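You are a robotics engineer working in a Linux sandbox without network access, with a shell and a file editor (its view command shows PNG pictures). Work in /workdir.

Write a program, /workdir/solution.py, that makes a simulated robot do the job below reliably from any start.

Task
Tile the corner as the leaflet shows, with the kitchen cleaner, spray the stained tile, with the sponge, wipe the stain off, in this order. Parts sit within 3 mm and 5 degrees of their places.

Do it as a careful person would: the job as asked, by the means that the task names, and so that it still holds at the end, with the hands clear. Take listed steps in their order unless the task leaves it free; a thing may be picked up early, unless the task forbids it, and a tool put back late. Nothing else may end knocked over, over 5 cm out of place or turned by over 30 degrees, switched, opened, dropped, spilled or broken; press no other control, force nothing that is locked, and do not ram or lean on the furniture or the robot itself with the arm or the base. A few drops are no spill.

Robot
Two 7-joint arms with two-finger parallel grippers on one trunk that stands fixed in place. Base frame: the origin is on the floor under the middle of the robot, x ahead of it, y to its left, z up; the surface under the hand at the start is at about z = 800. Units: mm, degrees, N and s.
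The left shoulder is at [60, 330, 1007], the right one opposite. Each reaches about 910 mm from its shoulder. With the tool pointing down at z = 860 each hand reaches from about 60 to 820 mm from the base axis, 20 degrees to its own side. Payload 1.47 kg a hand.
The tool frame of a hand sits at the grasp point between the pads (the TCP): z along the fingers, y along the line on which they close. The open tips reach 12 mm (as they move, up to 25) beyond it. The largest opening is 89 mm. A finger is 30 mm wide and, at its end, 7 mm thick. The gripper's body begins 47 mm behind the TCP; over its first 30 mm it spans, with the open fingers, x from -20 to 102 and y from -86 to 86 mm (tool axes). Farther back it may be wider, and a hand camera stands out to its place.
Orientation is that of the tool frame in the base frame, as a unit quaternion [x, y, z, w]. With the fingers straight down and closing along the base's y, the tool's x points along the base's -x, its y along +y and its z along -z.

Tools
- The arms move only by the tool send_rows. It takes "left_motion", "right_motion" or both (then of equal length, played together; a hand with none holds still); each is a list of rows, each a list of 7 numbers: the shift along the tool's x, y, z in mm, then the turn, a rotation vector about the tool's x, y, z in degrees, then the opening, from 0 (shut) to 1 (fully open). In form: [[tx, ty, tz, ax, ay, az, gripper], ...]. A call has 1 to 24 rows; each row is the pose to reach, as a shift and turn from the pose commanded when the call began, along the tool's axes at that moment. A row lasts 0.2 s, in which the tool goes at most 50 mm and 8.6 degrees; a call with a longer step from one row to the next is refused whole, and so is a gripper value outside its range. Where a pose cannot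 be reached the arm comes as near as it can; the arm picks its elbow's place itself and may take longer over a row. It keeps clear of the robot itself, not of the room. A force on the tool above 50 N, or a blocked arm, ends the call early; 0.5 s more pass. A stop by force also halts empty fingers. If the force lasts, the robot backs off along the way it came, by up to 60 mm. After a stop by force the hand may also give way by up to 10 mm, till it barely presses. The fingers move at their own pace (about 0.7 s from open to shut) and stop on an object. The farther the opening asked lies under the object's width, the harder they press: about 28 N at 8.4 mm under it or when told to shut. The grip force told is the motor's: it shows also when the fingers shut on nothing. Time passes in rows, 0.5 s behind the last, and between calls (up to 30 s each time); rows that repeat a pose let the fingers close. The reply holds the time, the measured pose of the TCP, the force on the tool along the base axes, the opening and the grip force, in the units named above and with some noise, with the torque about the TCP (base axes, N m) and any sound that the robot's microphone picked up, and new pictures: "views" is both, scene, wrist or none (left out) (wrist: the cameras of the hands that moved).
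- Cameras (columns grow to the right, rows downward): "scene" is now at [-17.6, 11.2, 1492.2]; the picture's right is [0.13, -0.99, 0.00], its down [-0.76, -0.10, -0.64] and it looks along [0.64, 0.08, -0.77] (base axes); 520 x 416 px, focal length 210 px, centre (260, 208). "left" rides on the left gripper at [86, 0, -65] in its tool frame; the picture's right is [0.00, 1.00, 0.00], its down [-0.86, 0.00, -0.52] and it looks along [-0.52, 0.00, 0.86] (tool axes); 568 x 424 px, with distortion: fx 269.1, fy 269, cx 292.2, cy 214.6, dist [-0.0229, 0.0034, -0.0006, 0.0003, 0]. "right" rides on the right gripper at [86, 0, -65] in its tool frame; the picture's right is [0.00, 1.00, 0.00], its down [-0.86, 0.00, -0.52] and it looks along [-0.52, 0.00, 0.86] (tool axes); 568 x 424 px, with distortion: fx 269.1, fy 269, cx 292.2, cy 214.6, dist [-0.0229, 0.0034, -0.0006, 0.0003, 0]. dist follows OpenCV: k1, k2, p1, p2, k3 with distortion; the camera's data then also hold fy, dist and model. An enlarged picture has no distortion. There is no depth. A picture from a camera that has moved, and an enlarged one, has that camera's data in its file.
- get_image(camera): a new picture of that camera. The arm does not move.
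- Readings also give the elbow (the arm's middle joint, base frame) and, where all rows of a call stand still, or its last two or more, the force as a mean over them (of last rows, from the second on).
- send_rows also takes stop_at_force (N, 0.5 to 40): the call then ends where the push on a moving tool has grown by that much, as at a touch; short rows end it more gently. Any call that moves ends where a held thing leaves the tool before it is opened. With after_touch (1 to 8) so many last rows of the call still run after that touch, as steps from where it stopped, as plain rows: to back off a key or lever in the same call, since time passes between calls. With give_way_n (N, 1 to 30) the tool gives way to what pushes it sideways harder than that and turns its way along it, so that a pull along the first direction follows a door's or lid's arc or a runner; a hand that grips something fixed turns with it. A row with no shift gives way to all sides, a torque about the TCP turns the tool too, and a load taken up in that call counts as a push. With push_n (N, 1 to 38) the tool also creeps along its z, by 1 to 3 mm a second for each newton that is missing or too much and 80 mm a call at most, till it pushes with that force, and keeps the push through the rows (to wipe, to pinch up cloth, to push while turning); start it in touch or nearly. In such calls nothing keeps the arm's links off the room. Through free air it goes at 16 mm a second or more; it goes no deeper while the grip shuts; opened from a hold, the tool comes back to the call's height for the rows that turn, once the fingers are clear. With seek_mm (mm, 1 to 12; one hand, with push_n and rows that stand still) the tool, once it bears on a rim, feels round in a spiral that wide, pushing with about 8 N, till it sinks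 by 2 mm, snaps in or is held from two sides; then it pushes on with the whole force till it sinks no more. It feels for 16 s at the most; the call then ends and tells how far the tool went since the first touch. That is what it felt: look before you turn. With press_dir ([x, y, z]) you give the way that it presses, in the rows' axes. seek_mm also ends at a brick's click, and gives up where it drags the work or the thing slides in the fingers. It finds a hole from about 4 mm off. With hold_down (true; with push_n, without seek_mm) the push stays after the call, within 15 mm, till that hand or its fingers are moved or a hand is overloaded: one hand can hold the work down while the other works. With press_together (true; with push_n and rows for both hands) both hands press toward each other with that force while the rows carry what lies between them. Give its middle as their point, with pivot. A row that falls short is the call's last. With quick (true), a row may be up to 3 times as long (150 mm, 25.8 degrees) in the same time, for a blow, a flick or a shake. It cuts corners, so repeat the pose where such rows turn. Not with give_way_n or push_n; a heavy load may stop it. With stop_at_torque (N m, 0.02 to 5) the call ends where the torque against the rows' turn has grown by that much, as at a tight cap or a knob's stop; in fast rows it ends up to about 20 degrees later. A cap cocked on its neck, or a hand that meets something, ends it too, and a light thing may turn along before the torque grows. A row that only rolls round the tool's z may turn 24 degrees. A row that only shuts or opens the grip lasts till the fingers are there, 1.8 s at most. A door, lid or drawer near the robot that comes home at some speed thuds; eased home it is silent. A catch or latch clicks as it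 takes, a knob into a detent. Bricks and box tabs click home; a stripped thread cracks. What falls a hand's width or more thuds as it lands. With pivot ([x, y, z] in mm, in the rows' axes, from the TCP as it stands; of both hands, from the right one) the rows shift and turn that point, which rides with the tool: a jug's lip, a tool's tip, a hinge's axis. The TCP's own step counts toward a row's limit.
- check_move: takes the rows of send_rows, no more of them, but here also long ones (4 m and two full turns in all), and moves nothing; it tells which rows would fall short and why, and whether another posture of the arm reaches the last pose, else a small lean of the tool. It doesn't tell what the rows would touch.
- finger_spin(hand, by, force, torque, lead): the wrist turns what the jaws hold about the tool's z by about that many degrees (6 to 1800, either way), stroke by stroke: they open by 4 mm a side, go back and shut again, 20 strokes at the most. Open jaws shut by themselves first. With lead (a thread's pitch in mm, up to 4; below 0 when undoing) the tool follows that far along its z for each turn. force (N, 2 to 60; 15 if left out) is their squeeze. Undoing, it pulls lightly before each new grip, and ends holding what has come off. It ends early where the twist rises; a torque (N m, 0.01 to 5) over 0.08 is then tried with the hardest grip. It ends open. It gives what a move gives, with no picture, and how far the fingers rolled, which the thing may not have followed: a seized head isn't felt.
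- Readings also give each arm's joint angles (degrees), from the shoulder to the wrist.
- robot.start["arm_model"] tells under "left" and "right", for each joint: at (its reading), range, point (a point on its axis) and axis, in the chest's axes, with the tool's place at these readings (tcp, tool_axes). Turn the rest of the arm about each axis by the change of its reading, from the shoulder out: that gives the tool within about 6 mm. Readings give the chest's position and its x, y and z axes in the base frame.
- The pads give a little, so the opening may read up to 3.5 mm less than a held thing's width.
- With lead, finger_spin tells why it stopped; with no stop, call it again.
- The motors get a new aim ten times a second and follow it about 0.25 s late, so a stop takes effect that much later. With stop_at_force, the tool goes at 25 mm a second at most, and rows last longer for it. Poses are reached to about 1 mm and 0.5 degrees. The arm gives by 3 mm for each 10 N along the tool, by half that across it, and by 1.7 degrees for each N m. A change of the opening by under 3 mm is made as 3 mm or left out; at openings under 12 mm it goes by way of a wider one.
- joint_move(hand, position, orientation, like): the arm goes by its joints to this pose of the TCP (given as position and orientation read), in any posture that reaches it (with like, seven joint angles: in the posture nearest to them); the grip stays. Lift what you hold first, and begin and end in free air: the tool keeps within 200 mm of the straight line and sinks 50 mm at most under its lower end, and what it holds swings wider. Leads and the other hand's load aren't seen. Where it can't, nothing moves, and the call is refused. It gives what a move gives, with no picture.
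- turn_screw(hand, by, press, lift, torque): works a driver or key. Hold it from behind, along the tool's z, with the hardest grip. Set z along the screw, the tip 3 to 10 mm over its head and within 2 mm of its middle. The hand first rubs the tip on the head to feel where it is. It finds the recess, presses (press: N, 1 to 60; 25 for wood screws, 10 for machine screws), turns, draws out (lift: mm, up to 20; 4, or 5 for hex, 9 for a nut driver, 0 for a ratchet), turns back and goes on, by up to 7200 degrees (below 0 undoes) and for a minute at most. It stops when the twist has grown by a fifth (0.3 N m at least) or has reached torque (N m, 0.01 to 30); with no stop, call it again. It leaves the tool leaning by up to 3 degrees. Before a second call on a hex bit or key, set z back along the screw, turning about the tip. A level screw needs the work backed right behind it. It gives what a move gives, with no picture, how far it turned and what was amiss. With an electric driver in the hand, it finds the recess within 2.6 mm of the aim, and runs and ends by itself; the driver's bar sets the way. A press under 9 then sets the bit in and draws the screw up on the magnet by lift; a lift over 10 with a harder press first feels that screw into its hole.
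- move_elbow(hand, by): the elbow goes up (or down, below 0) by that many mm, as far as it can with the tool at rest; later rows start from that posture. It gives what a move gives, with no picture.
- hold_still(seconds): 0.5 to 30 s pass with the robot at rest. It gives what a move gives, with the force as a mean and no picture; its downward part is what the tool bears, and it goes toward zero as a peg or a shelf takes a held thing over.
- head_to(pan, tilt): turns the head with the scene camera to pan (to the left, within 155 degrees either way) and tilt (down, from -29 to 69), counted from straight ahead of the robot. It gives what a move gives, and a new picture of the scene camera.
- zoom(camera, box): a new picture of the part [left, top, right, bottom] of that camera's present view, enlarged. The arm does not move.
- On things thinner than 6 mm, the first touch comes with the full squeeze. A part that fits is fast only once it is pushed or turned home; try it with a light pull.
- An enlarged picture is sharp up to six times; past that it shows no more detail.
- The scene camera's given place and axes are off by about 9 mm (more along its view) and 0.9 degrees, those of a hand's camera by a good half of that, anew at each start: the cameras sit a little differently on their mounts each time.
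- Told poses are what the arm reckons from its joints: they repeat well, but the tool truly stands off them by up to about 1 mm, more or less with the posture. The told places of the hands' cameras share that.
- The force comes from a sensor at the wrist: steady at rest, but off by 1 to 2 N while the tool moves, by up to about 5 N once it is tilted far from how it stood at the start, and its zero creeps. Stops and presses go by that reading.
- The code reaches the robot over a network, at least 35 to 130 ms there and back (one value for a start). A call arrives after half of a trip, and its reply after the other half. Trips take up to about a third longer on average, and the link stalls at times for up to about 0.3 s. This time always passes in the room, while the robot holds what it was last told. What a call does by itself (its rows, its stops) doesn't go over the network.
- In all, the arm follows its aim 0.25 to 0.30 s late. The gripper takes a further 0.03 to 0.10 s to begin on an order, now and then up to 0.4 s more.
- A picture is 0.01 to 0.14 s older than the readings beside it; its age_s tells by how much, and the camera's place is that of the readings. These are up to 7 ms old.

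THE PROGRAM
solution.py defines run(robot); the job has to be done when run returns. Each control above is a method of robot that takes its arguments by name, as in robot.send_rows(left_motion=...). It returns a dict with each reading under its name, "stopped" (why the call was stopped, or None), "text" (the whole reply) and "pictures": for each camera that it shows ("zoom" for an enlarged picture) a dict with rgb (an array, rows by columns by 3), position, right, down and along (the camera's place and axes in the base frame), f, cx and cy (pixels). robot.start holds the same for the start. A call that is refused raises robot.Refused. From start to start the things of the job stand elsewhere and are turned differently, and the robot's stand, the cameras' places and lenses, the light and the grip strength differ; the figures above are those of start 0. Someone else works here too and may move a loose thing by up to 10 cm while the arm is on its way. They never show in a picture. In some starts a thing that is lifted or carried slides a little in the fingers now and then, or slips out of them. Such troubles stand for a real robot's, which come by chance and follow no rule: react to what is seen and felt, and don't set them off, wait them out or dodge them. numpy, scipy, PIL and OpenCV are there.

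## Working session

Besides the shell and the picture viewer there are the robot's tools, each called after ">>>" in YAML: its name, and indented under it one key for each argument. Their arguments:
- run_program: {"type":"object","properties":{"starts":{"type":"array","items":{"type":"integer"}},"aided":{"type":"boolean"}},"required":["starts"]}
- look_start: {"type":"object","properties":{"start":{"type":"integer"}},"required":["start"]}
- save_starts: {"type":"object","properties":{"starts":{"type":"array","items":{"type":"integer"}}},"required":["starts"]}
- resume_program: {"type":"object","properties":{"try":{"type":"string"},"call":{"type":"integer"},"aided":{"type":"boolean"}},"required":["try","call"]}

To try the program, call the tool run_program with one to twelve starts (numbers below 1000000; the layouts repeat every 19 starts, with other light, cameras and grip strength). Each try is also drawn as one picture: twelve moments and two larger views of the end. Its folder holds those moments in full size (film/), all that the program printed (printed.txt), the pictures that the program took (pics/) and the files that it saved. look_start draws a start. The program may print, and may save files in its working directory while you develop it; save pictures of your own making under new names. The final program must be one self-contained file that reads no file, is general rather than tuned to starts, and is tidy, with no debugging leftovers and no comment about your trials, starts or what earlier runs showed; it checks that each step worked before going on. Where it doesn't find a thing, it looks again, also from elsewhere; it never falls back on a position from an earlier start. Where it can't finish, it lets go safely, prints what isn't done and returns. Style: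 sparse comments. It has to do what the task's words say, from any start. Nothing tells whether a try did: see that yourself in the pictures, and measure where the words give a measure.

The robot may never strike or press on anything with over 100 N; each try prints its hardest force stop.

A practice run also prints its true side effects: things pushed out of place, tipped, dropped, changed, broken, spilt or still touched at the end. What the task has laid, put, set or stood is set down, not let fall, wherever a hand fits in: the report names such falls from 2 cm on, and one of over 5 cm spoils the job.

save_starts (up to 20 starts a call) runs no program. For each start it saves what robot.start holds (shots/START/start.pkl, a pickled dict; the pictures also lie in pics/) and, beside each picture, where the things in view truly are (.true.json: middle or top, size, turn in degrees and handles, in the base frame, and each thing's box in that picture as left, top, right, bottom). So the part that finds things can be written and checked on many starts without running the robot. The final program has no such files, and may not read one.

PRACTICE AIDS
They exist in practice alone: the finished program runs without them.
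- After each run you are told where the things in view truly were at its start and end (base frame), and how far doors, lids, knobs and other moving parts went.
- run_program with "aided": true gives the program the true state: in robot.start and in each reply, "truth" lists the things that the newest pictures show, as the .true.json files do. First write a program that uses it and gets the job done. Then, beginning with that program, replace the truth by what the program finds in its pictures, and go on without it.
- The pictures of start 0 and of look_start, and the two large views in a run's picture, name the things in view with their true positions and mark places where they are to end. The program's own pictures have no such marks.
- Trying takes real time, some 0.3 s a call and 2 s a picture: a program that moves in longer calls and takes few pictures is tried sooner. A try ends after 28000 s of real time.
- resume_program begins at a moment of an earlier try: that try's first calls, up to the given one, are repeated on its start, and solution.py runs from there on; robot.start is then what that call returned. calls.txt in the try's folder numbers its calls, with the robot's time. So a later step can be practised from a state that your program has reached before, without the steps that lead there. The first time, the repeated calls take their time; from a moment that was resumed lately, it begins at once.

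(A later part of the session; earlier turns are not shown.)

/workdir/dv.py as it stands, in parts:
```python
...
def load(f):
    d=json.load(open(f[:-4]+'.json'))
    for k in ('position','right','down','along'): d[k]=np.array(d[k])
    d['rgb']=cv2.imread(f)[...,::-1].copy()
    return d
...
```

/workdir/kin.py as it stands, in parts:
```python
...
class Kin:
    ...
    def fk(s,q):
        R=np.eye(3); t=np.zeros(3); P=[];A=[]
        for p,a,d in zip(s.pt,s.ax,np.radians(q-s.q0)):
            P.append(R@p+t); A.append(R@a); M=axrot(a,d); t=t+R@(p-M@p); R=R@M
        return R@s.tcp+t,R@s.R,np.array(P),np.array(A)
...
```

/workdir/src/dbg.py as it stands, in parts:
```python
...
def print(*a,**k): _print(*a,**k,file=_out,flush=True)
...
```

>>> run_program:
  starts: [259,247,255,257,258,261,263,264,265,249,278,266]

```text
start 259: the program ran to its end; ended at 1072 s after 528 calls; force stops 0; side effects: none; picture: runs/087_start259/film.png
truly, at the start (base frame, mm): white floor tile middle [285.0, 285.0, 824.0], turned 0.0 degrees; white floor tile middle [258.0, 155.0, 824.0], turned -90.0 degrees; white floor tile middle [258.0, -139.0, 824.0], turned -90.0 degrees; white floor tile middle [258.0, -286.0, 824.0], turned -90.0 degrees; grey floor tile middle [432.0, 265.0, 824.0], turned 0.0 degrees; grey floor tile middle [432.0, 335.0, 824.0], turned 0.0 degrees; grey floor tile middle [258.0, 8.0, 824.0], turned -90.0 degrees; skirting tile middle [479.0, -286.0, 863.0], turned -90.0 degrees; stained tile middle [335.0, -286.0, 863.0], turned -90.0 degrees; skirting tile middle [383.0, -286.0, 863.0], turned -90.0 degrees; skirting tile middle [431.0, -286.0, 863.0], turned -90.0 degrees; kitchen cleaner middle [778.0, -427.0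, 935.0], turned -76.0 degrees; sponge middle [617.0, -307.0, 816.0]; blue nozzle middle [728.0, 23.0, 1068.0], turned to 0.0 degrees (shut 0.0, open 90.0); spray head middle [721.0, -28.0, 945.0], turned -97.0 degrees; blue trigger middle [728.0, 24.0, 1032.0], turned to -0.0 degrees (shut 0.0, open 30.0)
truly, at the end (base frame, mm): white floor tile middle [400.0, 161.0, 840.0], turned -180.0 degrees; white floor tile middle [400.0, 103.0, 840.0], turned 180.0 degrees; white floor tile middle [400.0, -129.0, 840.0], turned 0.0 degrees; white floor tile middle [400.0, -71.0, 840.0], turned 0.0 degrees; grey floor tile middle [439.0, 16.0, 840.0], turned -90.0 degrees; grey floor tile middle [401.0, 16.0, 840.0], turned -90.0 degrees; grey floor tile middle [362.0, 16.0, 840.0], turned -90.0 degrees; skirting tile middle [400.0, -165.0, 873.0], turned 180.0 degrees; stained tile middle [465.0, 17.0, 873.0], turned -90.0 degrees; skirting tile middle [465.0, 132.0, 873.0], turned -90.0 degrees; skirting tile middle [465.0, -100.0, 873.0], turned -90.0 degrees; kitchen cleaner middle [778.0, -427.0, 935.0], turned -75.0 degrees; sponge middle [616.0, -306.0, 816.0]; tiling leaflet middle [439.0, -628.0, 933.0], turned -114.0 degrees
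truly, parts that move: blue nozzle turns from 0 (shut) to 90 (open) degrees: 0 at the start, 0 to 0 on the way, 0 at the end; blue trigger turns from 0 (shut) to 30 (open) degrees: -0 at the start, -0 to -0 on the way, -0 at the end; left double base unit door turns from 0 (shut) to 108 (open) degrees: 0 at the start, 0 to 0 on the way, 0 at the end; kitchen cleaner trigger turns from 0 (shut) to 20 (open) degrees: -0 at the start, -0 to 20 on the way, -0 at the end; soap dispenser pump slides from 0 (shut) to 13 (open) mm: -0 at the start, -0 to -0 on the way, -0 at the end

start 247: the program ran to its end; ended at 1042 s after 531 calls; force stops 0; side effects: none; picture: runs/087_start247/film.png
truly, at the start (base frame, mm): white floor tile middle [285.0, 435.0, 824.0], turned 0.0 degrees; white floor tile middle [258.0, 305.0, 824.0], turned -90.0 degrees; white floor tile middle [258.0, 11.0, 824.0], turned -90.0 degrees; white floor tile middle [258.0, -136.0, 824.0], turned -90.0 degrees; grey floor tile middle [432.0, 415.0, 824.0], turned 0.0 degrees; grey floor tile middle [432.0, 485.0, 824.0], turned 0.0 degrees; grey floor tile middle [258.0, 158.0, 824.0], turned -90.0 degrees; skirting tile middle [479.0, -136.0, 863.0], turned -90.0 degrees; stained tile middle [335.0, -136.0, 863.0], turned -90.0 degrees; skirting tile middle [383.0, -136.0, 863.0], turned -90.0 degrees; skirting tile middle [431.0, -136.0, 863.0], turned -90.0 degrees; kitchen cleaner middle [779.0, -246.0, 935.0], turned -78.0 degrees; sponge middle [586.0, -158.0, 816.0]; corner panel middle [406.0, 160.0, 873.0], turned -90.0 degrees; tiling board middle [355.0, 140.0, 816.0], turned -90.0 degrees; blue trigger middle [728.0, 174.0, 1032.0], turned to -0.0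 degrees (shut 0.0, open 30.0)
truly, at the end (base frame, mm): white floor tile middle [400.0, 311.0, 840.0], turned -180.0 degrees; white floor tile middle [401.0, 253.0, 840.0], turned 180.0 degrees; white floor tile middle [400.0, 21.0, 840.0], turned 0.0 degrees; white floor tile middle [400.0, 79.0, 840.0], turned 0.0 degrees; grey floor tile middle [440.0, 166.0, 840.0], turned -90.0 degrees; grey floor tile middle [401.0, 166.0, 840.0], turned -90.0 degrees; grey floor tile middle [362.0, 166.0, 840.0], turned -90.0 degrees; skirting tile middle [401.0, -15.0, 873.0], turned 180.0 degrees; stained tile middle [465.0, 166.0, 873.0], turned -90.0 degrees; skirting tile middle [465.0, 281.0, 873.0], turned -90.0 degrees; skirting tile middle [465.0, 50.0, 873.0], turned -90.0 degrees; kitchen cleaner middle [779.0, -248.0, 935.0], turned -74.0 degrees; sponge middle [584.0, -160.0, 816.0]; tiling leaflet middle [419.0, -475.0, 933.0], turned -110.0 degrees
truly, parts that move: blue trigger turns from 0 (shut) to 30 (open) degrees: -0 at the start, -0 to -0 on the way, -0 at the end; left double base unit door turns from 0 (shut) to 108 (open) degrees: 0 at the start, 0 to 0 on the way, 0 at the end; second drawer slides from 0 (shut) to 475 (open) mm: 0 at the start, 0 to 0 on the way, 0 at the end; soap dispenser pump slides from 0 (shut) to 13 (open) mm: -0 at the start, -0 to -0 on the way, -0 at the end; kitchen cleaner trigger turns from 0 (shut) to 20 (open) degrees: -0 at the start, -0 to 20 on the way, -0 at the end

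start 255: the program ran to its end; ended at 1106 s after 554 calls; force stops 0; side effects: none; picture: runs/087_start255/film.png
truly, at the start (base frame, mm): white floor tile middle [335.0, 285.0, 824.0], turned 0.0 degrees; white floor tile middle [308.0, 155.0, 824.0], turned -90.0 degrees; white floor tile middle [308.0, -139.0, 824.0], turned -90.0 degrees; white floor tile middle [308.0, -286.0, 824.0], turned -90.0 degrees; grey floor tile middle [482.0, 265.0, 824.0], turned 0.0 degrees; grey floor tile middle [482.0, 335.0, 824.0], turned 0.0 degrees; grey floor tile middle [308.0, 8.0, 824.0], turned -90.0 degrees; skirting tile middle [529.0, -286.0, 863.0], turned -90.0 degrees; stained tile middle [385.0, -286.0, 863.0], turned -90.0 degrees; skirting tile middle [433.0, -286.0, 863.0], turned -90.0 degrees; skirting tile middle [481.0, -286.0, 863.0], turned -90.0 degrees; kitchen cleaner middle [839.0, -420.0, 935.0], turned -74.0 degrees; sponge middle [725.0, -333.0, 816.0]; tiling leaflet middle [470.0, -625.0, 933.0], turned -110.0 degrees; corner panel middle [456.0, 10.0, 873.0], turned -90.0 degrees; tiling board middle [405.0, -10.0, 816.0], turned -90.0 degrees
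truly, at the end (base frame, mm): white floor tile middle [451.0, 161.0, 840.0], turned -180.0 degrees; white floor tile middle [451.0, 103.0, 840.0], turned 180.0 degrees; white floor tile middle [451.0, -129.0, 840.0], turned 0.0 degrees; white floor tile middle [450.0, -71.0, 840.0], turned 0.0 degrees; grey floor tile middle [490.0, 16.0, 840.0], turned -90.0 degrees; grey floor tile middle [451.0, 16.0, 840.0], turned -90.0 degrees; grey floor tile middle [412.0, 16.0, 840.0], turned -90.0 degrees; skirting tile middle [451.0, -164.0, 873.0], turned -180.0 degrees; stained tile middle [515.0, 16.0, 873.0], turned -90.0 degrees; skirting tile middle [515.0, 132.0, 873.0], turned -90.0 degrees; skirting tile middle [515.0, -99.0, 873.0], turned -90.0 degrees; kitchen cleaner middle [840.0, -420.0, 935.0], turned -75.0 degrees; sponge middle [724.0, -333.0, 816.0]; tiling leaflet middle [470.0, -625.0, 933.0], turned -110.0 degrees
truly, parts that move: left double base unit door turns from 0 (shut) to 108 (open) degrees: 0 at the start, 0 to 0 on the way, 0 at the end; top drawer slides from 0 (shut) to 475 (open) mm: 0 at the start, 0 to 0 on the way, 0 at the end; second drawer slides from 0 (shut) to 475 (open) mm: 0 at the start, 0 to 0 on the way, 0 at the end; kitchen cleaner trigger turns from 0 (shut) to 20 (open) degrees: -0 at the start, -0 to 20 on the way, -0 at the end; soap dispenser pump slides from 0 (shut) to 13 (open) mm: -0 at the start, -0 to -0 on the way, -0 at the end

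start 257: the program ran to its end; ended at 1026 s after 513 calls; force stops 0; side effects: none; picture: runs/087_start257/film.png
truly, at the start (base frame, mm): white floor tile middle [285.0, 285.0, 824.0], turned 0.0 degrees; white floor tile middle [258.0, 155.0, 824.0], turned -90.0 degrees; white floor tile middle [258.0, -139.0, 824.0], turned -90.0 degrees; white floor tile middle [258.0, -286.0, 824.0], turned -90.0 degrees; grey floor tile middle [432.0, 265.0, 824.0], turned 0.0 degrees; grey floor tile middle [432.0, 335.0, 824.0], turned 0.0 degrees; grey floor tile middle [258.0, 8.0, 824.0], turned -90.0 degrees; skirting tile middle [479.0, -286.0, 863.0], turned -90.0 degrees; stained tile middle [335.0, -286.0, 863.0], turned -90.0 degrees; skirting tile middle [383.0, -286.0, 863.0], turned -90.0 degrees; skirting tile middle [431.0, -286.0, 863.0], turned -90.0 degrees; kitchen cleaner middle [841.0, -432.0, 935.0], turned 151.0 degrees; sponge middle [655.0, -316.0, 816.0]; blue nozzle middle [728.0, 23.0, 1068.0], turned to 0.0 degrees (shut 0.0, open 90.0); blue trigger middle [728.0, 24.0, 1032.0], turned to -0.0 degrees (shut 0.0, open 30.0); spray head middle [721.0, -28.0, 945.0], turned -97.0 degrees
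truly, at the end (base frame, mm): white floor tile middle [400.0, 161.0, 840.0], turned -180.0 degrees; white floor tile middle [401.0, 103.0, 840.0], turned -180.0 degrees; white floor tile middle [401.0, -129.0, 840.0], turned 0.0 degrees; white floor tile middle [401.0, -71.0, 840.0], turned 0.0 degrees; grey floor tile middle [440.0, 16.0, 840.0], turned -90.0 degrees; grey floor tile middle [401.0, 16.0, 840.0], turned -90.0 degrees; grey floor tile middle [362.0, 16.0, 840.0], turned -90.0 degrees; skirting tile middle [401.0, -165.0, 873.0], turned -180.0 degrees; stained tile middle [465.0, 16.0, 873.0], turned -90.0 degrees; skirting tile middle [465.0, 132.0, 873.0], turned -90.0 degrees; skirting tile middle [465.0, -100.0, 873.0], turned -90.0 degrees; kitchen cleaner middle [841.0, -434.0, 935.0], turned 150.0 degrees; sponge middle [653.0, -315.0, 816.0]; tiling leaflet middle [414.0, -627.0, 933.0], turned -111.0 degrees
truly, parts that move: blue nozzle turns from 0 (shut) to 90 (open) degrees: 0 at the start, 0 to 0 on the way, 0 at the end; blue trigger turns from 0 (shut) to 30 (open) degrees: -0 at the start, -0 to -0 on the way, -0 at the end; left double base unit door turns from 0 (shut) to 108 (open) degrees: 0 at the start, 0 to 0 on the way, 0 at the end; top drawer slides from 0 (shut) to 475 (open) mm: 0 at the start, 0 to 0 on the way, 0 at the end; second drawer slides from 0 (shut) to 475 (open) mm: 0 at the start, 0 to 0 on the way, 0 at the end; soap dispenser pump slides from 0 (shut) to 13 (open) mm: -0 at the start, -0 to -0 on the way, -0 at the end; kitchen cleaner trigger turns from 0 (shut) to 20 (open) degrees: -0 at the start, -0 to 20 on the way, -0 at the end

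start 258: the program ran to its end; ended at 1167 s after 561 calls; force stops 0; side effects: none; picture: runs/087_start258/film.png
truly, at the start (base frame, mm): white floor tile middle [285.0, 285.0, 824.0], turned 0.0 degrees; white floor tile middle [258.0, 155.0, 824.0], turned -90.0 degrees; white floor tile middle [258.0, -139.0, 824.0], turned -90.0 degrees; white floor tile middle [258.0, -286.0, 824.0], turned -90.0 degrees; grey floor tile middle [432.0, 265.0, 824.0], turned 0.0 degrees; grey floor tile middle [432.0, 335.0, 824.0], turned 0.0 degrees; grey floor tile middle [258.0, 8.0, 824.0], turned -90.0 degrees; skirting tile middle [479.0, -286.0, 863.0], turned -90.0 degrees; stained tile middle [335.0, -286.0, 863.0], turned -90.0 degrees; skirting tile middle [383.0, -286.0, 863.0], turned -90.0 degrees; skirting tile middle [431.0, -286.0, 863.0], turned -90.0 degrees; kitchen cleaner middle [821.0, -425.0, 935.0], turned -46.0 degrees; sponge middle [630.0, -310.0, 816.0]; blue nozzle middle [728.0, 23.0, 1068.0], turned to 0.0 degrees (shut 0.0, open 90.0); spray head middle [721.0, -28.0, 945.0], turned -97.0 degrees; blue trigger middle [728.0, 24.0, 1032.0], turned to -0.0 degrees (shut 0.0, open 30.0)
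truly, at the end (base frame, mm): white floor tile middle [400.0, 161.0, 840.0], turned -180.0 degrees; white floor tile middle [400.0, 103.0, 840.0], turned -180.0 degrees; white floor tile middle [400.0, -129.0, 840.0], turned 0.0 degrees; white floor tile middle [400.0, -71.0, 840.0], turned 0.0 degrees; grey floor tile middle [439.0, 16.0, 840.0], turned -90.0 degrees; grey floor tile middle [401.0, 16.0, 840.0], turned -90.0 degrees; grey floor tile middle [362.0, 16.0, 840.0], turned -90.0 degrees; skirting tile middle [400.0, -165.0, 873.0], turned 180.0 degrees; stained tile middle [465.0, 16.0, 873.0], turned -90.0 degrees; skirting tile middle [465.0, 132.0, 873.0], turned -90.0 degrees; skirting tile middle [465.0, -100.0, 873.0], turned -90.0 degrees; kitchen cleaner middle [822.0, -421.0, 935.0], turned -47.0 degrees; sponge middle [630.0, -312.0, 816.0]; tiling leaflet middle [419.0, -625.0, 933.0], turned -110.0 degrees
truly, parts that move: blue nozzle turns from 0 (shut) to 90 (open) degrees: 0 at the start, 0 to 0 on the way, 0 at the end; blue trigger turns from 0 (shut) to 30 (open) degrees: -0 at the start, -0 to -0 on the way, -0 at the end; left double base unit door turns from 0 (shut) to 108 (open) degrees: 0 at the start, 0 to 0 on the way, 0 at the end; top drawer slides from 0 (shut) to 475 (open) mm: 0 at the start, 0 to 0 on the way, 0 at the end; second drawer slides from 0 (shut) to 475 (open) mm: 0 at the start, 0 to 0 on the way, 0 at the end; kitchen cleaner trigger turns from 0 (shut) to 20 (open) degrees: -0 at the start, -0 to 20 on the way, -0 at the end; soap dispenser pump slides from 0 (shut) to 13 (open) mm: -0 at the start, -0 to -0 on the way, -0 at the end

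start 261: the program ran to its end; ended at 1131 s after 571 calls; force stops 0; side effects: none; picture: runs/087_start261/film.png
truly, at the start (base frame, mm): white floor tile middle [285.0, 385.0, 824.0], turned 0.0 degrees; white floor tile middle [258.0, 255.0, 824.0], turned -90.0 degrees; white floor tile middle [258.0, -39.0, 824.0], turned -90.0 degrees; white floor tile middle [258.0, -186.0, 824.0], turned -90.0 degrees; grey floor tile middle [432.0, 365.0, 824.0], turned 0.0 degrees; grey floor tile middle [432.0, 435.0, 824.0], turned 0.0 degrees; grey floor tile middle [258.0, 108.0, 824.0], turned -90.0 degrees; skirting tile middle [479.0, -186.0, 863.0], turned -90.0 degrees; stained tile middle [335.0, -186.0, 863.0], turned -90.0 degrees; skirting tile middle [383.0, -186.0, 863.0], turned -90.0 degrees; skirting tile middle [431.0, -186.0, 863.0], turned -90.0 degrees; kitchen cleaner middle [819.0, -347.0, 935.0], turned 4.0 degrees; sponge middle [728.0, -227.0, 816.0]; corner panel middle [406.0, 110.0, 873.0], turned -90.0 degrees; tiling board middle [355.0, 90.0, 816.0], turned -90.0 degrees; blue nozzle middle [728.0, 123.0, 1068.0], turned to 0.0 degrees (shut 0.0, open 90.0)
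truly, at the end (base frame, mm): white floor tile middle [401.0, 261.0, 840.0], turned -180.0 degrees; white floor tile middle [401.0, 203.0, 840.0], turned -180.0 degrees; white floor tile middle [401.0, -29.0, 840.0], turned 0.0 degrees; white floor tile middle [400.0, 29.0, 840.0], turned 0.0 degrees; grey floor tile middle [439.0, 116.0, 840.0], turned -90.0 degrees; grey floor tile middle [401.0, 116.0, 840.0], turned -90.0 degrees; grey floor tile middle [362.0, 116.0, 840.0], turned -90.0 degrees; skirting tile middle [400.0, -65.0, 873.0], turned 180.0 degrees; stained tile middle [465.0, 115.0, 873.0], turned -90.0 degrees; skirting tile middle [465.0, 232.0, 873.0], turned -90.0 degrees; skirting tile middle [465.0, 0.0, 873.0], turned -90.0 degrees; kitchen cleaner middle [818.0, -347.0, 935.0], turned 3.0 degrees; sponge middle [729.0, -224.0, 816.0]; tiling leaflet middle [419.0, -525.0, 933.0], turned -110.0 degrees
truly, parts that move: blue nozzle turns from 0 (shut) to 90 (open) degrees: 0 at the start, 0 to 0 on the way, 0 at the end; left double base unit door turns from 0 (shut) to 108 (open) degrees: 0 at the start, 0 to 0 on the way, 0 at the end; second drawer slides from 0 (shut) to 475 (open) mm: 0 at the start, 0 to 0 on the way, 0 at the end; blue trigger turns from 0 (shut) to 30 (open) degrees: -0 at the start, -0 to -0 on the way, -0 at the end; soap dispenser pump slides from 0 (shut) to 13 (open) mm: -0 at the start, -0 to -0 on the way, -0 at the end; kitchen cleaner trigger turns from 0 (shut) to 20 (open) degrees: -0 at the start, -0 to 20 on the way, -0 at the end

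start 263: the program ran to its end; ended at 1044 s after 506 calls; force stops 0; side effects: none; picture: runs/087_start263/film.png
truly, at the start (base frame, mm): white floor tile middle [385.0, 385.0, 824.0], turned 0.0 degrees; white floor tile middle [358.0, 255.0, 824.0], turned -90.0 degrees; white floor tile middle [358.0, -39.0, 824.0], turned -90.0 degrees; white floor tile middle [358.0, -186.0, 824.0], turned -90.0 degrees; grey floor tile middle [532.0, 365.0, 824.0], turned 0.0 degrees; grey floor tile middle [532.0, 435.0, 824.0], turned 0.0 degrees; grey floor tile middle [358.0, 108.0, 824.0], turned -90.0 degrees; skirting tile middle [579.0, -186.0, 863.0], turned -90.0 degrees; stained tile middle [435.0, -186.0, 863.0], turned -90.0 degrees; skirting tile middle [483.0, -186.0, 863.0], turned -90.0 degrees; skirting tile middle [531.0, -186.0, 863.0], turned -90.0 degrees; kitchen cleaner middle [858.0, -205.0, 935.0], turned 120.0 degrees; sponge middle [687.0, -197.0, 816.0]; corner panel middle [506.0, 110.0, 873.0], turned -90.0 degrees; tiling board middle [455.0, 90.0, 816.0], turned -90.0 degrees
truly, at the end (base frame, mm): white floor tile middle [500.0, 261.0, 840.0], turned 180.0 degrees; white floor tile middle [500.0, 203.0, 840.0], turned 180.0 degrees; white floor tile middle [500.0, -29.0, 840.0], turned 0.0 degrees; white floor tile middle [500.0, 29.0, 840.0], turned 0.0 degrees; grey floor tile middle [540.0, 116.0, 840.0], turned -90.0 degrees; grey floor tile middle [501.0, 116.0, 840.0], turned -90.0 degrees; grey floor tile middle [462.0, 116.0, 840.0], turned -90.0 degrees; skirting tile middle [501.0, -65.0, 873.0], turned 180.0 degrees; stained tile middle [565.0, 116.0, 873.0], turned -90.0 degrees; skirting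 tile middle [565.0, 232.0, 873.0], turned -90.0 degrees; skirting tile middle [565.0, -1.0, 873.0], turned -90.0 degrees; kitchen cleaner middle [860.0, -206.0, 935.0], turned 120.0 degrees; tiling leaflet middle [519.0, -526.0, 933.0], turned -110.0 degrees
truly, parts that move: blue nozzle turns from 0 (shut) to 90 (open) degrees: 0 at the start, 0 to 0 on the way, 0 at the end; blue trigger turns from 0 (shut) to 30 (open) degrees: -0 at the start, -0 to -0 on the way, -0 at the end; left double base unit door turns from 0 (shut) to 108 (open) degrees: 0 at the start, 0 to 0 on the way, 0 at the end; top drawer slides from 0 (shut) to 475 (open) mm: 0 at the start, 0 to 0 on the way, 0 at the end; second drawer slides from 0 (shut) to 475 (open) mm: 0 at the start, 0 to 0 on the way, 0 at the end; soap dispenser pump slides from 0 (shut) to 13 (open) mm: -0 at the start, -0 to -0 on the way, -0 at the end; kitchen cleaner trigger turns from 0 (shut) to 20 (open) degrees: -0 at the start, -0 to 20 on the way, -0 at the end

start 264: the program ran to its end; ended at 865 s after 432 calls; force stops 0; side effects: none; picture: runs/087_start264/film.png
truly, at the start (base frame, mm): white floor tile middle [335.0, 235.0, 824.0], turned 0.0 degrees; white floor tile middle [308.0, 105.0, 824.0], turned -90.0 degrees; white floor tile middle [308.0, -189.0, 824.0], turned -90.0 degrees; white floor tile middle [308.0, -336.0, 824.0], turned -90.0 degrees; grey floor tile middle [482.0, 215.0, 824.0], turned 0.0 degrees; grey floor tile middle [482.0, 285.0, 824.0], turned 0.0 degrees; grey floor tile middle [308.0, -42.0, 824.0], turned -90.0 degrees; skirting tile middle [529.0, -336.0, 863.0], turned -90.0 degrees; stained tile middle [385.0, -336.0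, 863.0], turned -90.0 degrees; skirting tile middle [433.0, -336.0, 863.0], turned -90.0 degrees; skirting tile middle [481.0, -336.0, 863.0], turned -90.0 degrees; kitchen cleaner middle [801.0, -349.0, 935.0], turned 86.0 degrees; sponge middle [620.0, -346.0, 816.0]; corner panel middle [456.0, -40.0, 873.0], turned -90.0 degrees; tiling leaflet middle [469.0, -675.0, 933.0], turned -110.0 degrees; tiling board middle [405.0, -60.0, 816.0], turned -90.0 degrees
truly, at the end (base frame, mm): white floor tile middle [450.0, 110.0, 840.0], turned -180.0 degrees; white floor tile middle [450.0, 53.0, 840.0], turned -180.0 degrees; white floor tile middle [450.0, -179.0, 840.0], turned 0.0 degrees; grey floor tile middle [451.0, -34.0, 840.0], turned -90.0 degrees; grey floor tile middle [411.0, -34.0, 840.0], turned -90.0 degrees; skirting tile middle [354.0, -148.0, 839.0], turned 180.0 degrees; skirting tile middle [515.0, 82.0, 873.0], turned -90.0 degrees; kitchen cleaner middle [801.0, -349.0, 935.0], turned 86.0 degrees; sponge middle [620.0, -346.0, 816.0]; tiling leaflet middle [469.0, -675.0, 933.0], turned -110.0 degrees
truly, parts that move: blue trigger turns from 0 (shut) to 30 (open) degrees: -0 at the start, -0 to -0 on the way, -0 at the end; kitchen cleaner trigger turns from 0 (shut) to 20 (open) degrees: -0 at the start, -0 to -0 on the way, -0 at the end; left double base unit door turns from 0 (shut) to 108 (open) degrees: 0 at the start, 0 to 0 on the way, 0 at the end; top drawer slides from 0 (shut) to 475 (open) mm: 0 at the start, 0 to 0 on the way, 0 at the end; second drawer slides from 0 (shut) to 475 (open) mm: 0 at the start, 0 to 0 on the way, 0 at the end

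start 265: the program ran to its end; ended at 1150 s after 575 calls; force stops 0; side effects: none; picture: runs/087_start265/film.png
truly, at the start (base frame, mm): white floor tile middle [335.0, 235.0, 824.0], turned 0.0 degrees; white floor tile middle [308.0, 105.0, 824.0], turned -90.0 degrees; white floor tile middle [308.0, -189.0, 824.0], turned -90.0 degrees; white floor tile middle [308.0, -336.0, 824.0], turned -90.0 degrees; grey floor tile middle [482.0, 215.0, 824.0], turned 0.0 degrees; grey floor tile middle [482.0, 285.0, 824.0], turned 0.0 degrees; grey floor tile middle [308.0, -42.0, 824.0], turned -90.0 degrees; skirting tile middle [529.0, -336.0, 863.0], turned -90.0 degrees; stained tile middle [385.0, -336.0, 863.0], turned -90.0 degrees; skirting tile middle [433.0, -336.0, 863.0], turned -90.0 degrees; skirting tile middle [481.0, -336.0, 863.0], turned -90.0 degrees; kitchen cleaner middle [819.0, -416.0, 935.0], turned -82.0 degrees; sponge middle [664.0, -371.0, 816.0]; corner panel middle [456.0, -40.0, 873.0], turned -90.0 degrees; tiling board middle [405.0, -60.0, 816.0], turned -90.0 degrees; blue nozzle middle [778.0, -27.0, 1068.0], turned to 0.0 degrees (shut 0.0, open 90.0)
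truly, at the end (base frame, mm): white floor tile middle [451.0, 110.0, 840.0], turned 180.0 degrees; white floor tile middle [450.0, 53.0, 840.0], turned -180.0 degrees; white floor tile middle [451.0, -179.0, 840.0], turned 0.0 degrees; white floor tile middle [450.0, -121.0, 840.0], turned 0.0 degrees; grey floor tile middle [490.0, -34.0, 840.0], turned -90.0 degrees; grey floor tile middle [451.0, -34.0, 840.0], turned -90.0 degrees; grey floor tile middle [412.0, -34.0, 840.0], turned -90.0 degrees; skirting tile middle [451.0, -215.0, 873.0], turned 180.0 degrees; stained tile middle [515.0, -34.0, 873.0], turned -90.0 degrees; skirting tile middle [515.0, 82.0, 873.0], turned -90.0 degrees; skirting tile middle [515.0, -150.0, 873.0], turned -90.0 degrees; kitchen cleaner middle [819.0, -416.0, 935.0], turned -82.0 degrees; sponge middle [664.0, -370.0, 816.0]; tiling leaflet middle [469.0, -675.0, 933.0], turned -110.0 degrees
truly, parts that move: blue nozzle turns from 0 (shut) to 90 (open) degrees: 0 at the start, 0 to 0 on the way, 0 at the end; kitchen cleaner trigger turns from 0 (shut) to 20 (open) degrees: -0 at the start, -0 to 20 on the way, -0 at the end; blue trigger turns from 0 (shut) to 30 (open) degrees: -0 at the start, -0 to -0 on the way, -0 at the end; soap dispenser pump slides from 0 (shut) to 13 (open) mm: -0 at the start, -0 to -0 on the way, -0 at the end

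start 249: the program ran to its end; ended at 1076 s after 514 calls; force stops 0; side effects: none; picture: runs/087_start249/film.png
truly, at the start (base frame, mm): white floor tile middle [385.0, 335.0, 824.0], turned 0.0 degrees; white floor tile middle [358.0, 205.0, 824.0], turned -90.0 degrees; white floor tile middle [358.0, -89.0, 824.0], turned -90.0 degrees; white floor tile middle [358.0, -236.0, 824.0], turned -90.0 degrees; grey floor tile middle [532.0, 315.0, 824.0], turned 0.0 degrees; grey floor tile middle [532.0, 385.0, 824.0], turned 0.0 degrees; grey floor tile middle [358.0, 58.0, 824.0], turned -90.0 degrees; skirting tile middle [579.0, -236.0, 863.0], turned -90.0 degrees; stained tile middle [435.0, -236.0, 863.0], turned -90.0 degrees; skirting tile middle [483.0, -236.0, 863.0], turned -90.0 degrees; skirting tile middle [531.0, -236.0, 863.0], turned -90.0 degrees; kitchen cleaner middle [886.0, -303.0, 935.0], turned 90.0 degrees; sponge middle [757.0, -279.0, 816.0]; corner panel middle [506.0, 60.0, 873.0], turned -90.0 degrees; tiling board middle [455.0, 40.0, 816.0], turned -90.0 degrees
truly, at the end (base frame, mm): white floor tile middle [501.0, 211.0, 840.0], turned 180.0 degrees; white floor tile middle [500.0, 152.0, 840.0], turned 180.0 degrees; white floor tile middle [501.0, -79.0, 840.0], turned 0.0 degrees; white floor tile middle [500.0, -21.0, 840.0], turned 0.0 degrees; grey floor tile middle [539.0, 66.0, 840.0], turned -90.0 degrees; grey floor tile middle [500.0, 66.0, 840.0], turned -90.0 degrees; grey floor tile middle [462.0, 66.0, 840.0], turned -90.0 degrees; skirting tile middle [501.0, -115.0, 873.0], turned 180.0 degrees; stained tile middle [565.0, 66.0, 873.0], turned -90.0 degrees; skirting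 tile middle [565.0, 182.0, 873.0], turned -90.0 degrees; skirting tile middle [565.0, -50.0, 873.0], turned -90.0 degrees; kitchen cleaner middle [886.0, -300.0, 935.0], turned 88.0 degrees; sponge middle [756.0, -280.0, 816.0]; tiling leaflet middle [516.0, -576.0, 933.0], turned -111.0 degrees
truly, parts that move: blue nozzle turns from 0 (shut) to 90 (open) degrees: 0 at the start, 0 to 0 on the way, 0 at the end; left double base unit door turns from 0 (shut) to 108 (open) degrees: 0 at the start, 0 to 0 on the way, 0 at the end; blue trigger turns from 0 (shut) to 30 (open) degrees: -0 at the start, -0 to -0 on the way, -0 at the end; kitchen cleaner trigger turns from 0 (shut) to 20 (open) degrees: -0 at the start, -0 to 20 on the way, -0 at the end; soap dispenser pump slides from 0 (shut) to 13 (open) mm: -0 at the start, -0 to -0 on the way, -0 at the end

start 278: the program ran to its end; ended at 1152 s after 580 calls; force stops 0; side effects: none; picture: runs/087_start278/film.png
truly, at the start (base frame, mm): white floor tile middle [285.0, 285.0, 824.0], turned 0.0 degrees; white floor tile middle [258.0, 155.0, 824.0], turned -90.0 degrees; white floor tile middle [258.0, -139.0, 824.0], turned -90.0 degrees; white floor tile middle [258.0, -286.0, 824.0], turned -90.0 degrees; grey floor tile middle [432.0, 265.0, 824.0], turned 0.0 degrees; grey floor tile middle [432.0, 335.0, 824.0], turned 0.0 degrees; grey floor tile middle [258.0, 8.0, 824.0], turned -90.0 degrees; skirting tile middle [479.0, -286.0, 863.0], turned -90.0 degrees; stained tile middle [335.0, -286.0, 863.0], turned -90.0 degrees; skirting tile middle [383.0, -286.0, 863.0], turned -90.0 degrees; skirting tile middle [431.0, -286.0, 863.0], turned -90.0 degrees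; kitchen cleaner middle [778.0, -426.0, 935.0], turned -76.0 degrees; sponge middle [617.0, -307.0, 816.0]; corner panel middle [406.0, 10.0, 873.0], turned -90.0 degrees; tiling leaflet middle [420.0, -625.0, 933.0], turned -110.0 degrees; blue nozzle middle [728.0, 23.0, 1068.0], turned to 0.0 degrees (shut 0.0, open 90.0)
truly, at the end (base frame, mm): white floor tile middle [400.0, 161.0, 840.0], turned -180.0 degrees; white floor tile middle [400.0, 102.0, 840.0], turned -180.0 degrees; white floor tile middle [401.0, -129.0, 840.0], turned 0.0 degrees; white floor tile middle [401.0, -71.0, 840.0], turned 0.0 degrees; grey floor tile middle [439.0, 16.0, 840.0], turned -90.0 degrees; grey floor tile middle [401.0, 16.0, 840.0], turned -90.0 degrees; grey floor tile middle [362.0, 16.0, 840.0], turned -90.0 degrees; skirting tile middle [400.0, -165.0, 873.0], turned 180.0 degrees; stained tile middle [465.0, 16.0, 873.0], turned -90.0 degrees; skirting tile middle [465.0, 132.0, 873.0], turned -90.0 degrees; skirting tile middle [465.0, -100.0, 873.0], turned -90.0 degrees; kitchen cleaner middle [780.0, -427.0, 935.0], turned -76.0 degrees; sponge middle [617.0, -307.0, 816.0]; tiling leaflet middle [437.0, -628.0, 933.0], turned -114.0 degrees
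truly, parts that move: blue nozzle turns from 0 (shut) to 90 (open) degrees: 0 at the start, 0 to 0 on the way, 0 at the end; blue trigger turns from 0 (shut) to 30 (open) degrees: -0 at the start, -0 to -0 on the way, -0 at the end; left double base unit door turns from 0 (shut) to 108 (open) degrees: 0 at the start, 0 to 0 on the way, 0 at the end; top drawer slides from 0 (shut) to 475 (open) mm: 0 at the start, 0 to 0 on the way, 0 at the end; kitchen cleaner trigger turns from 0 (shut) to 20 (open) degrees: -0 at the start, -0 to 20 on the way, -0 at the end; soap dispenser pump slides from 0 (shut) to 13 (open) mm: -0 at the start, -0 to -0 on the way, -0 at the end

start 266: the program ran to its end; ended at 1049 s after 530 calls; force stops 0; side effects: none; picture: runs/087_start266/film.png
truly, at the start (base frame, mm): white floor tile middle [285.0, 435.0, 824.0], turned 0.0 degrees; white floor tile middle [258.0, 305.0, 824.0], turned -90.0 degrees; white floor tile middle [258.0, 11.0, 824.0], turned -90.0 degrees; white floor tile middle [258.0, -136.0, 824.0], turned -90.0 degrees; grey floor tile middle [432.0, 415.0, 824.0], turned 0.0 degrees; grey floor tile middle [432.0, 485.0, 824.0], turned 0.0 degrees; grey floor tile middle [258.0, 158.0, 824.0], turned -90.0 degrees; skirting tile middle [479.0, -136.0, 863.0], turned -90.0 degrees; stained tile middle [335.0, -136.0, 863.0], turned -90.0 degrees; skirting tile middle [383.0, -136.0, 863.0], turned -90.0 degrees; skirting tile middle [431.0, -136.0, 863.0], turned -90.0 degrees; kitchen cleaner middle [779.0, -246.0, 935.0], turned -78.0 degrees; sponge middle [586.0, -158.0, 816.0]; corner panel middle [406.0, 160.0, 873.0], turned -90.0 degrees; tiling board middle [355.0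, 140.0, 816.0], turned -90.0 degrees; tiling leaflet middle [419.0, -475.0, 933.0], turned -110.0 degrees
truly, at the end (base frame, mm): white floor tile middle [400.0, 311.0, 840.0], turned 180.0 degrees; white floor tile middle [400.0, 253.0, 840.0], turned 180.0 degrees; white floor tile middle [400.0, 20.0, 840.0], turned 0.0 degrees; white floor tile middle [400.0, 79.0, 840.0], turned 0.0 degrees; grey floor tile middle [440.0, 166.0, 840.0], turned -90.0 degrees; grey floor tile middle [400.0, 166.0, 840.0], turned -90.0 degrees; grey floor tile middle [362.0, 166.0, 840.0], turned -90.0 degrees; skirting tile middle [400.0, -15.0, 873.0], turned 180.0 degrees; stained tile middle [465.0, 166.0, 873.0], turned -90.0 degrees; skirting tile middle [465.0, 282.0, 873.0], turned -90.0 degrees; skirting tile middle [465.0, 50.0, 873.0], turned -90.0 degrees; kitchen cleaner middle [781.0, -245.0, 935.0], turned -78.0 degrees; sponge middle [585.0, -159.0, 816.0]; tiling leaflet middle [419.0, -475.0, 933.0], turned -110.0 degrees
truly, parts that move: blue nozzle turns from 0 (shut) to 90 (open) degrees: 0 at the start, 0 to 0 on the way, 0 at the end; blue trigger turns from 0 (shut) to 30 (open) degrees: -0 at the start, -0 to -0 on the way, -0 at the end; left double base unit door turns from 0 (shut) to 108 (open) degrees: 0 at the start, 0 to 0 on the way, 0 at the end; kitchen cleaner trigger turns from 0 (shut) to 20 (open) degrees: -0 at the start, -0 to 20 on the way, -0 at the end; soap dispenser pump slides from 0 (shut) to 13 (open) mm: -0 at the start, -0 to -0 on the way, -0 at the end
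```

```bash
cd /workdir && cat runs/087_start264/printed.txt; tail -32 runs/087_start264/dbg.txt | grep -v "spot_st\| stain " | sed 's/  */ /g' | cut -c1-170; python3 t_leaf.py 087_start259 087_start278 087_start257 087_start249
```

```text
 seat_skirting True
 sight_skirting ([ -16.8 -301.6 81. ] 0.00 False)
 pick_skirting [ -0.1 0.4 116.3] w 9.2 q[25,-17,-25,140,-8,56,-84] t735.6
 feel True 0.2 touch False [0.2 0.1 0.7] F[ 0.1 -0.4 -3.4]
 release F [ 0.6 -2.4 -0.9] M [-0.11, 0.05, -0.03] [ 0.5 -0.9 1.6]
 stand_skirting [ 69.2 116. 5. ] q[46,24,0,82,-7,71,-42] t760.9
 probe 87.19 for [ 54.2 116. 90.5]
 seat_skirting True
 sight_skirting ([ 31.5 -301.5 81. ] -0.03 False)
 pick_skirting [ 0.6 -0.8 116.8] w 9.2 q[28,-7,-28,130,-4,56,-88] t788.4
 feel True -6.9 touch False [-0.5 0. -0.1] F[ 0.6 -0.2 -3.7]
 release F [ 1.2 3.1 -4. ] M [0.54, 0.01, 0.09] [-0.7 1.4 1. ]
 stand_skirting [ 69.2 -116. 5. ] q[35,-6,-13,121,-2,58,-67] t812.5
 probe 86.89 for [ 54.2 -116. 90.5]
 seat_skirting True
 sight_skirting ([ 79.8 -301.4 81. ] -0.17 False)
 pick_skirting [ 0.8 -0.4 117.7] w 9.2 q[40,3,-41,121,2,57,-92] t840.4
 stand_skirting RAISED Slipped('the right hand lost what it held') [ 14.4 -151.1 236.8] q [46, -11, -24, 110, -5, 80, 7] 845.7
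 sight_skirting RAISED Trouble('no skirting tile was found in the rack') [ 29.2 -371.9 175.3] q [69, -31, -66, 119, -29, 76, -166] 860.0
 tile_walls RAISED Trouble('no skirting tile was found in the rack') [ 29.2 -371.9 175.3] q [69, -31, -66, 119, -29, 76, -166] 860.0
087_start259
    wipe_stain -10 fore 1006.1 [ 209. -330.   -3.] [ 110.  -47. -111.  123.  -53.   29.   -9.] 1.0
    set_cleaner 2 fore 982.9 [ 364. -448.  172.] [ 124.  -35. -127.  102.  -25.   12.   -7.] 1.0
    sight_sponge 20 wrist 1045.8 [ 205. -351.   88.] [ 89. -29. -74.  95. -18.  71. -25.] 0.1
087_start278
    wipe_stain -9 fore 1085.3 [ 207. -329.   -3.] [ 109.  -47. -111.  124.  -54.   29.   -9.] 1.0
    set_cleaner 3 fore 1061.7 [ 365. -449.  173.] [ 124.  -34. -128.  102.  -26.   12.   -6.] 1.0
    sight_sponge 18 wrist 1126.1 [ 203. -349.   83.] [ 87. -27. -74.  95. -16.  70. -27.] 0.1
087_start257
087_start249
    set_cleaner 41 fore 987.9 [ 372. -369.  173.] [-2. 42.  5. 72.  1. 18. -6.] 1.0
    take_cleaner 44 fore 842.4 [ 371. -368.  173.] [-0. 42.  3. 72.  3. 18. -7.] 1.0
```

View /workdir/runs/087_start264/film.png

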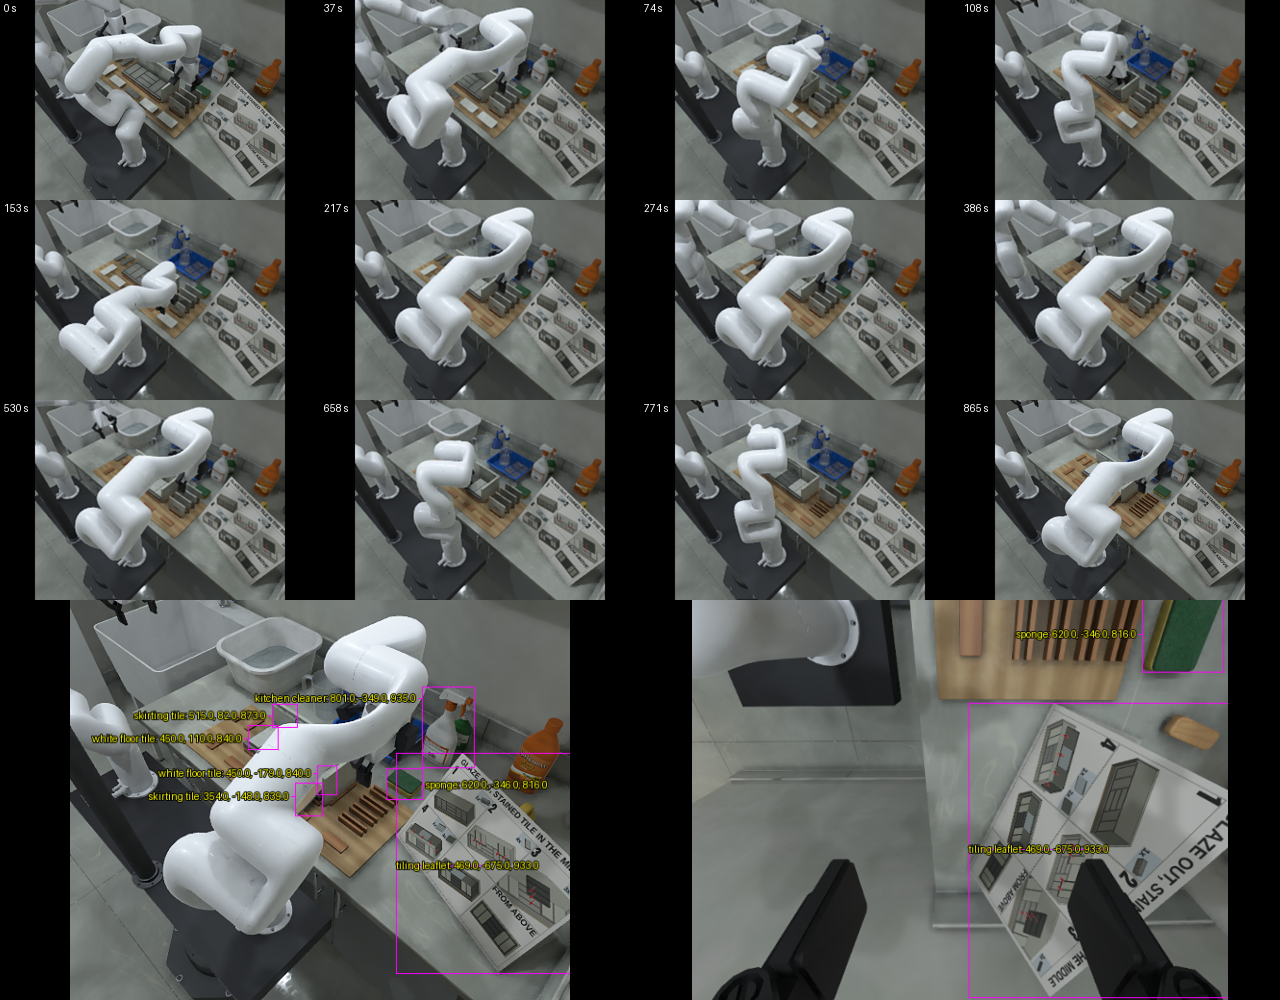

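```bash
cd /workdir && python3 - <<'E'
import pickle,glob,numpy as np
from kin import Kin
S=pickle.load(open('shots/10/start.pkl','rb')); K=Kin(S,'right')
np.set_printoptions(precision=0,suppress=True)
Q=[q for q in pickle.load(open('runs/087_start259/q.pkl','rb')) if q[1]=='right']
for q in Q:
    if 990<q[0]<1012:
        p,R,P,A=K.fk(np.array(q[2])); print(q[0],np.round(q[2]).astype(int).tolist(),q[3],p,round(np.degrees(np.arctan2(R[1,1],R[0,1]))+90),'elbow',P[3],'wrist',P[5])
E
grep -h "sight_sponge" runs/087_*/dbg.txt | awk 'NR%2' | sed 's/  */ /g;s/sight_sponge//' | tr '\n' ';'; grep -o "'name': 'tiling leaflet[^}]*" -r shots/*/pics/000_scene.true.json | head -1; python3 - <<'E'
import json,glob
seen=set()
for f in sorted(glob.glob('/workdir/shots/*/pics/*.true.json')):
    J=json.load(open(f)); J=J if isinstance(J,list) else J.get('things',J)
    for t in J:
        if 'leaf' in t['name']: seen.add((int(f.split('/')[3])%19,*t['centre'][:2],t['yaw']))
print(sorted(seen))
E
```

```text
990.8 [53, 1, -50, 104, -30, 45, 52] sight_cleaner [ 663. -356. 1130.] -32 elbow [ 116. -322. 1299.] wrist [ 466. -303. 1288.]
994.9 [53, 1, -49, 98, -28, 50, 48] sight_sponge [ 663. -356. 1165.] -32 elbow [ 116. -321. 1299.] wrist [ 466. -300. 1322.]
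996.4 [53, 1, -49, 98, -28, 51, 48] sight_sponge [ 662. -354. 1165.] -32 elbow [ 116. -322. 1299.] wrist [ 466. -298. 1322.]
998.2 [49, -40, -42, 140, -55, 33, 39] sight_sponge [ 534. -322. 1095.] 1 elbow [ -17. -473. 1256.] wrist [ 318. -374. 1226.]
999.2 [47, -45, -38, 144, -55, 36, 40] sight_sponge [ 511. -312. 1095.] 2 elbow [ -37. -481. 1245.] wrist [ 295. -368. 1226.]
1001.6 [96, -42, -82, 112, -36, 54, -16] wipe_stain [ 610. -313. 1025.] 39 elbow [ 131. -515. 1230.] wrist [ 464. -406. 1217.]
1003.4 [105, -45, -103, 123, -48, 34, -11] wipe_stain [ 610. -314.  878.] 39 elbow [ 165. -526. 1205.] wrist [ 467. -411. 1069.]
1006.1 [110, -47, -111, 123, -53, 29, -9] wipe_stain [ 610. -314.  832.] 39 elbow [ 183. -527. 1193.] wrist [ 469. -414. 1023.]
1007.9 [110, -47, -111, 123, -53, 29, -9] wipe_stain [ 612. -314.  835.] 39 elbow [ 182. -527. 1194.] wrist [ 469. -414. 1026.]
1009.5 [105, -45, -103, 123, -48, 34, -11] wipe_stain [ 611. -314.  877.] 39 elbow [ 164. -525. 1206.] wrist [ 467. -411. 1068.]
1011.2 [95, -42, -82, 113, -36, 54, -15] scrub [ 609. -313. 1024.] 39 elbow [ 130. -514. 1230.] wrist [ 463. -405. 1216.]
  ([ 184.7 -324.1 -3. ] 3.37);  ([ 254.5 -344.6 -3. ] 126.87);  ([ 274.6 -348.4 -3. ] 102.99);  ([ 253. -331. -3.] 75.96);  ([ 227.8 -326.6 -3. ] 114.62);  ([ 215.6 -322.6 -3. ] 39.29);  ([ 327.3 -344.3 -3. ] 93.18);  ([ 185.9 -312.1 -3. ] 24.23);  ([ 213.8 -336.3 -3. ] 115.20);  ([ 184.1 -324.9 -3. ] 3.37);  ([ 215.1 -322.8 -3. ] 39.29);[(1, 419.0, -625.0, -110.0), (3, 519.0, -576.0, -110.0), (13, 419.0, -675.0, -110.0), (13, 420.0, -675.0, -110.0), (17, 470.0, -675.0, -110.0), (18, 470.0, -675.0, -110.0)]
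```

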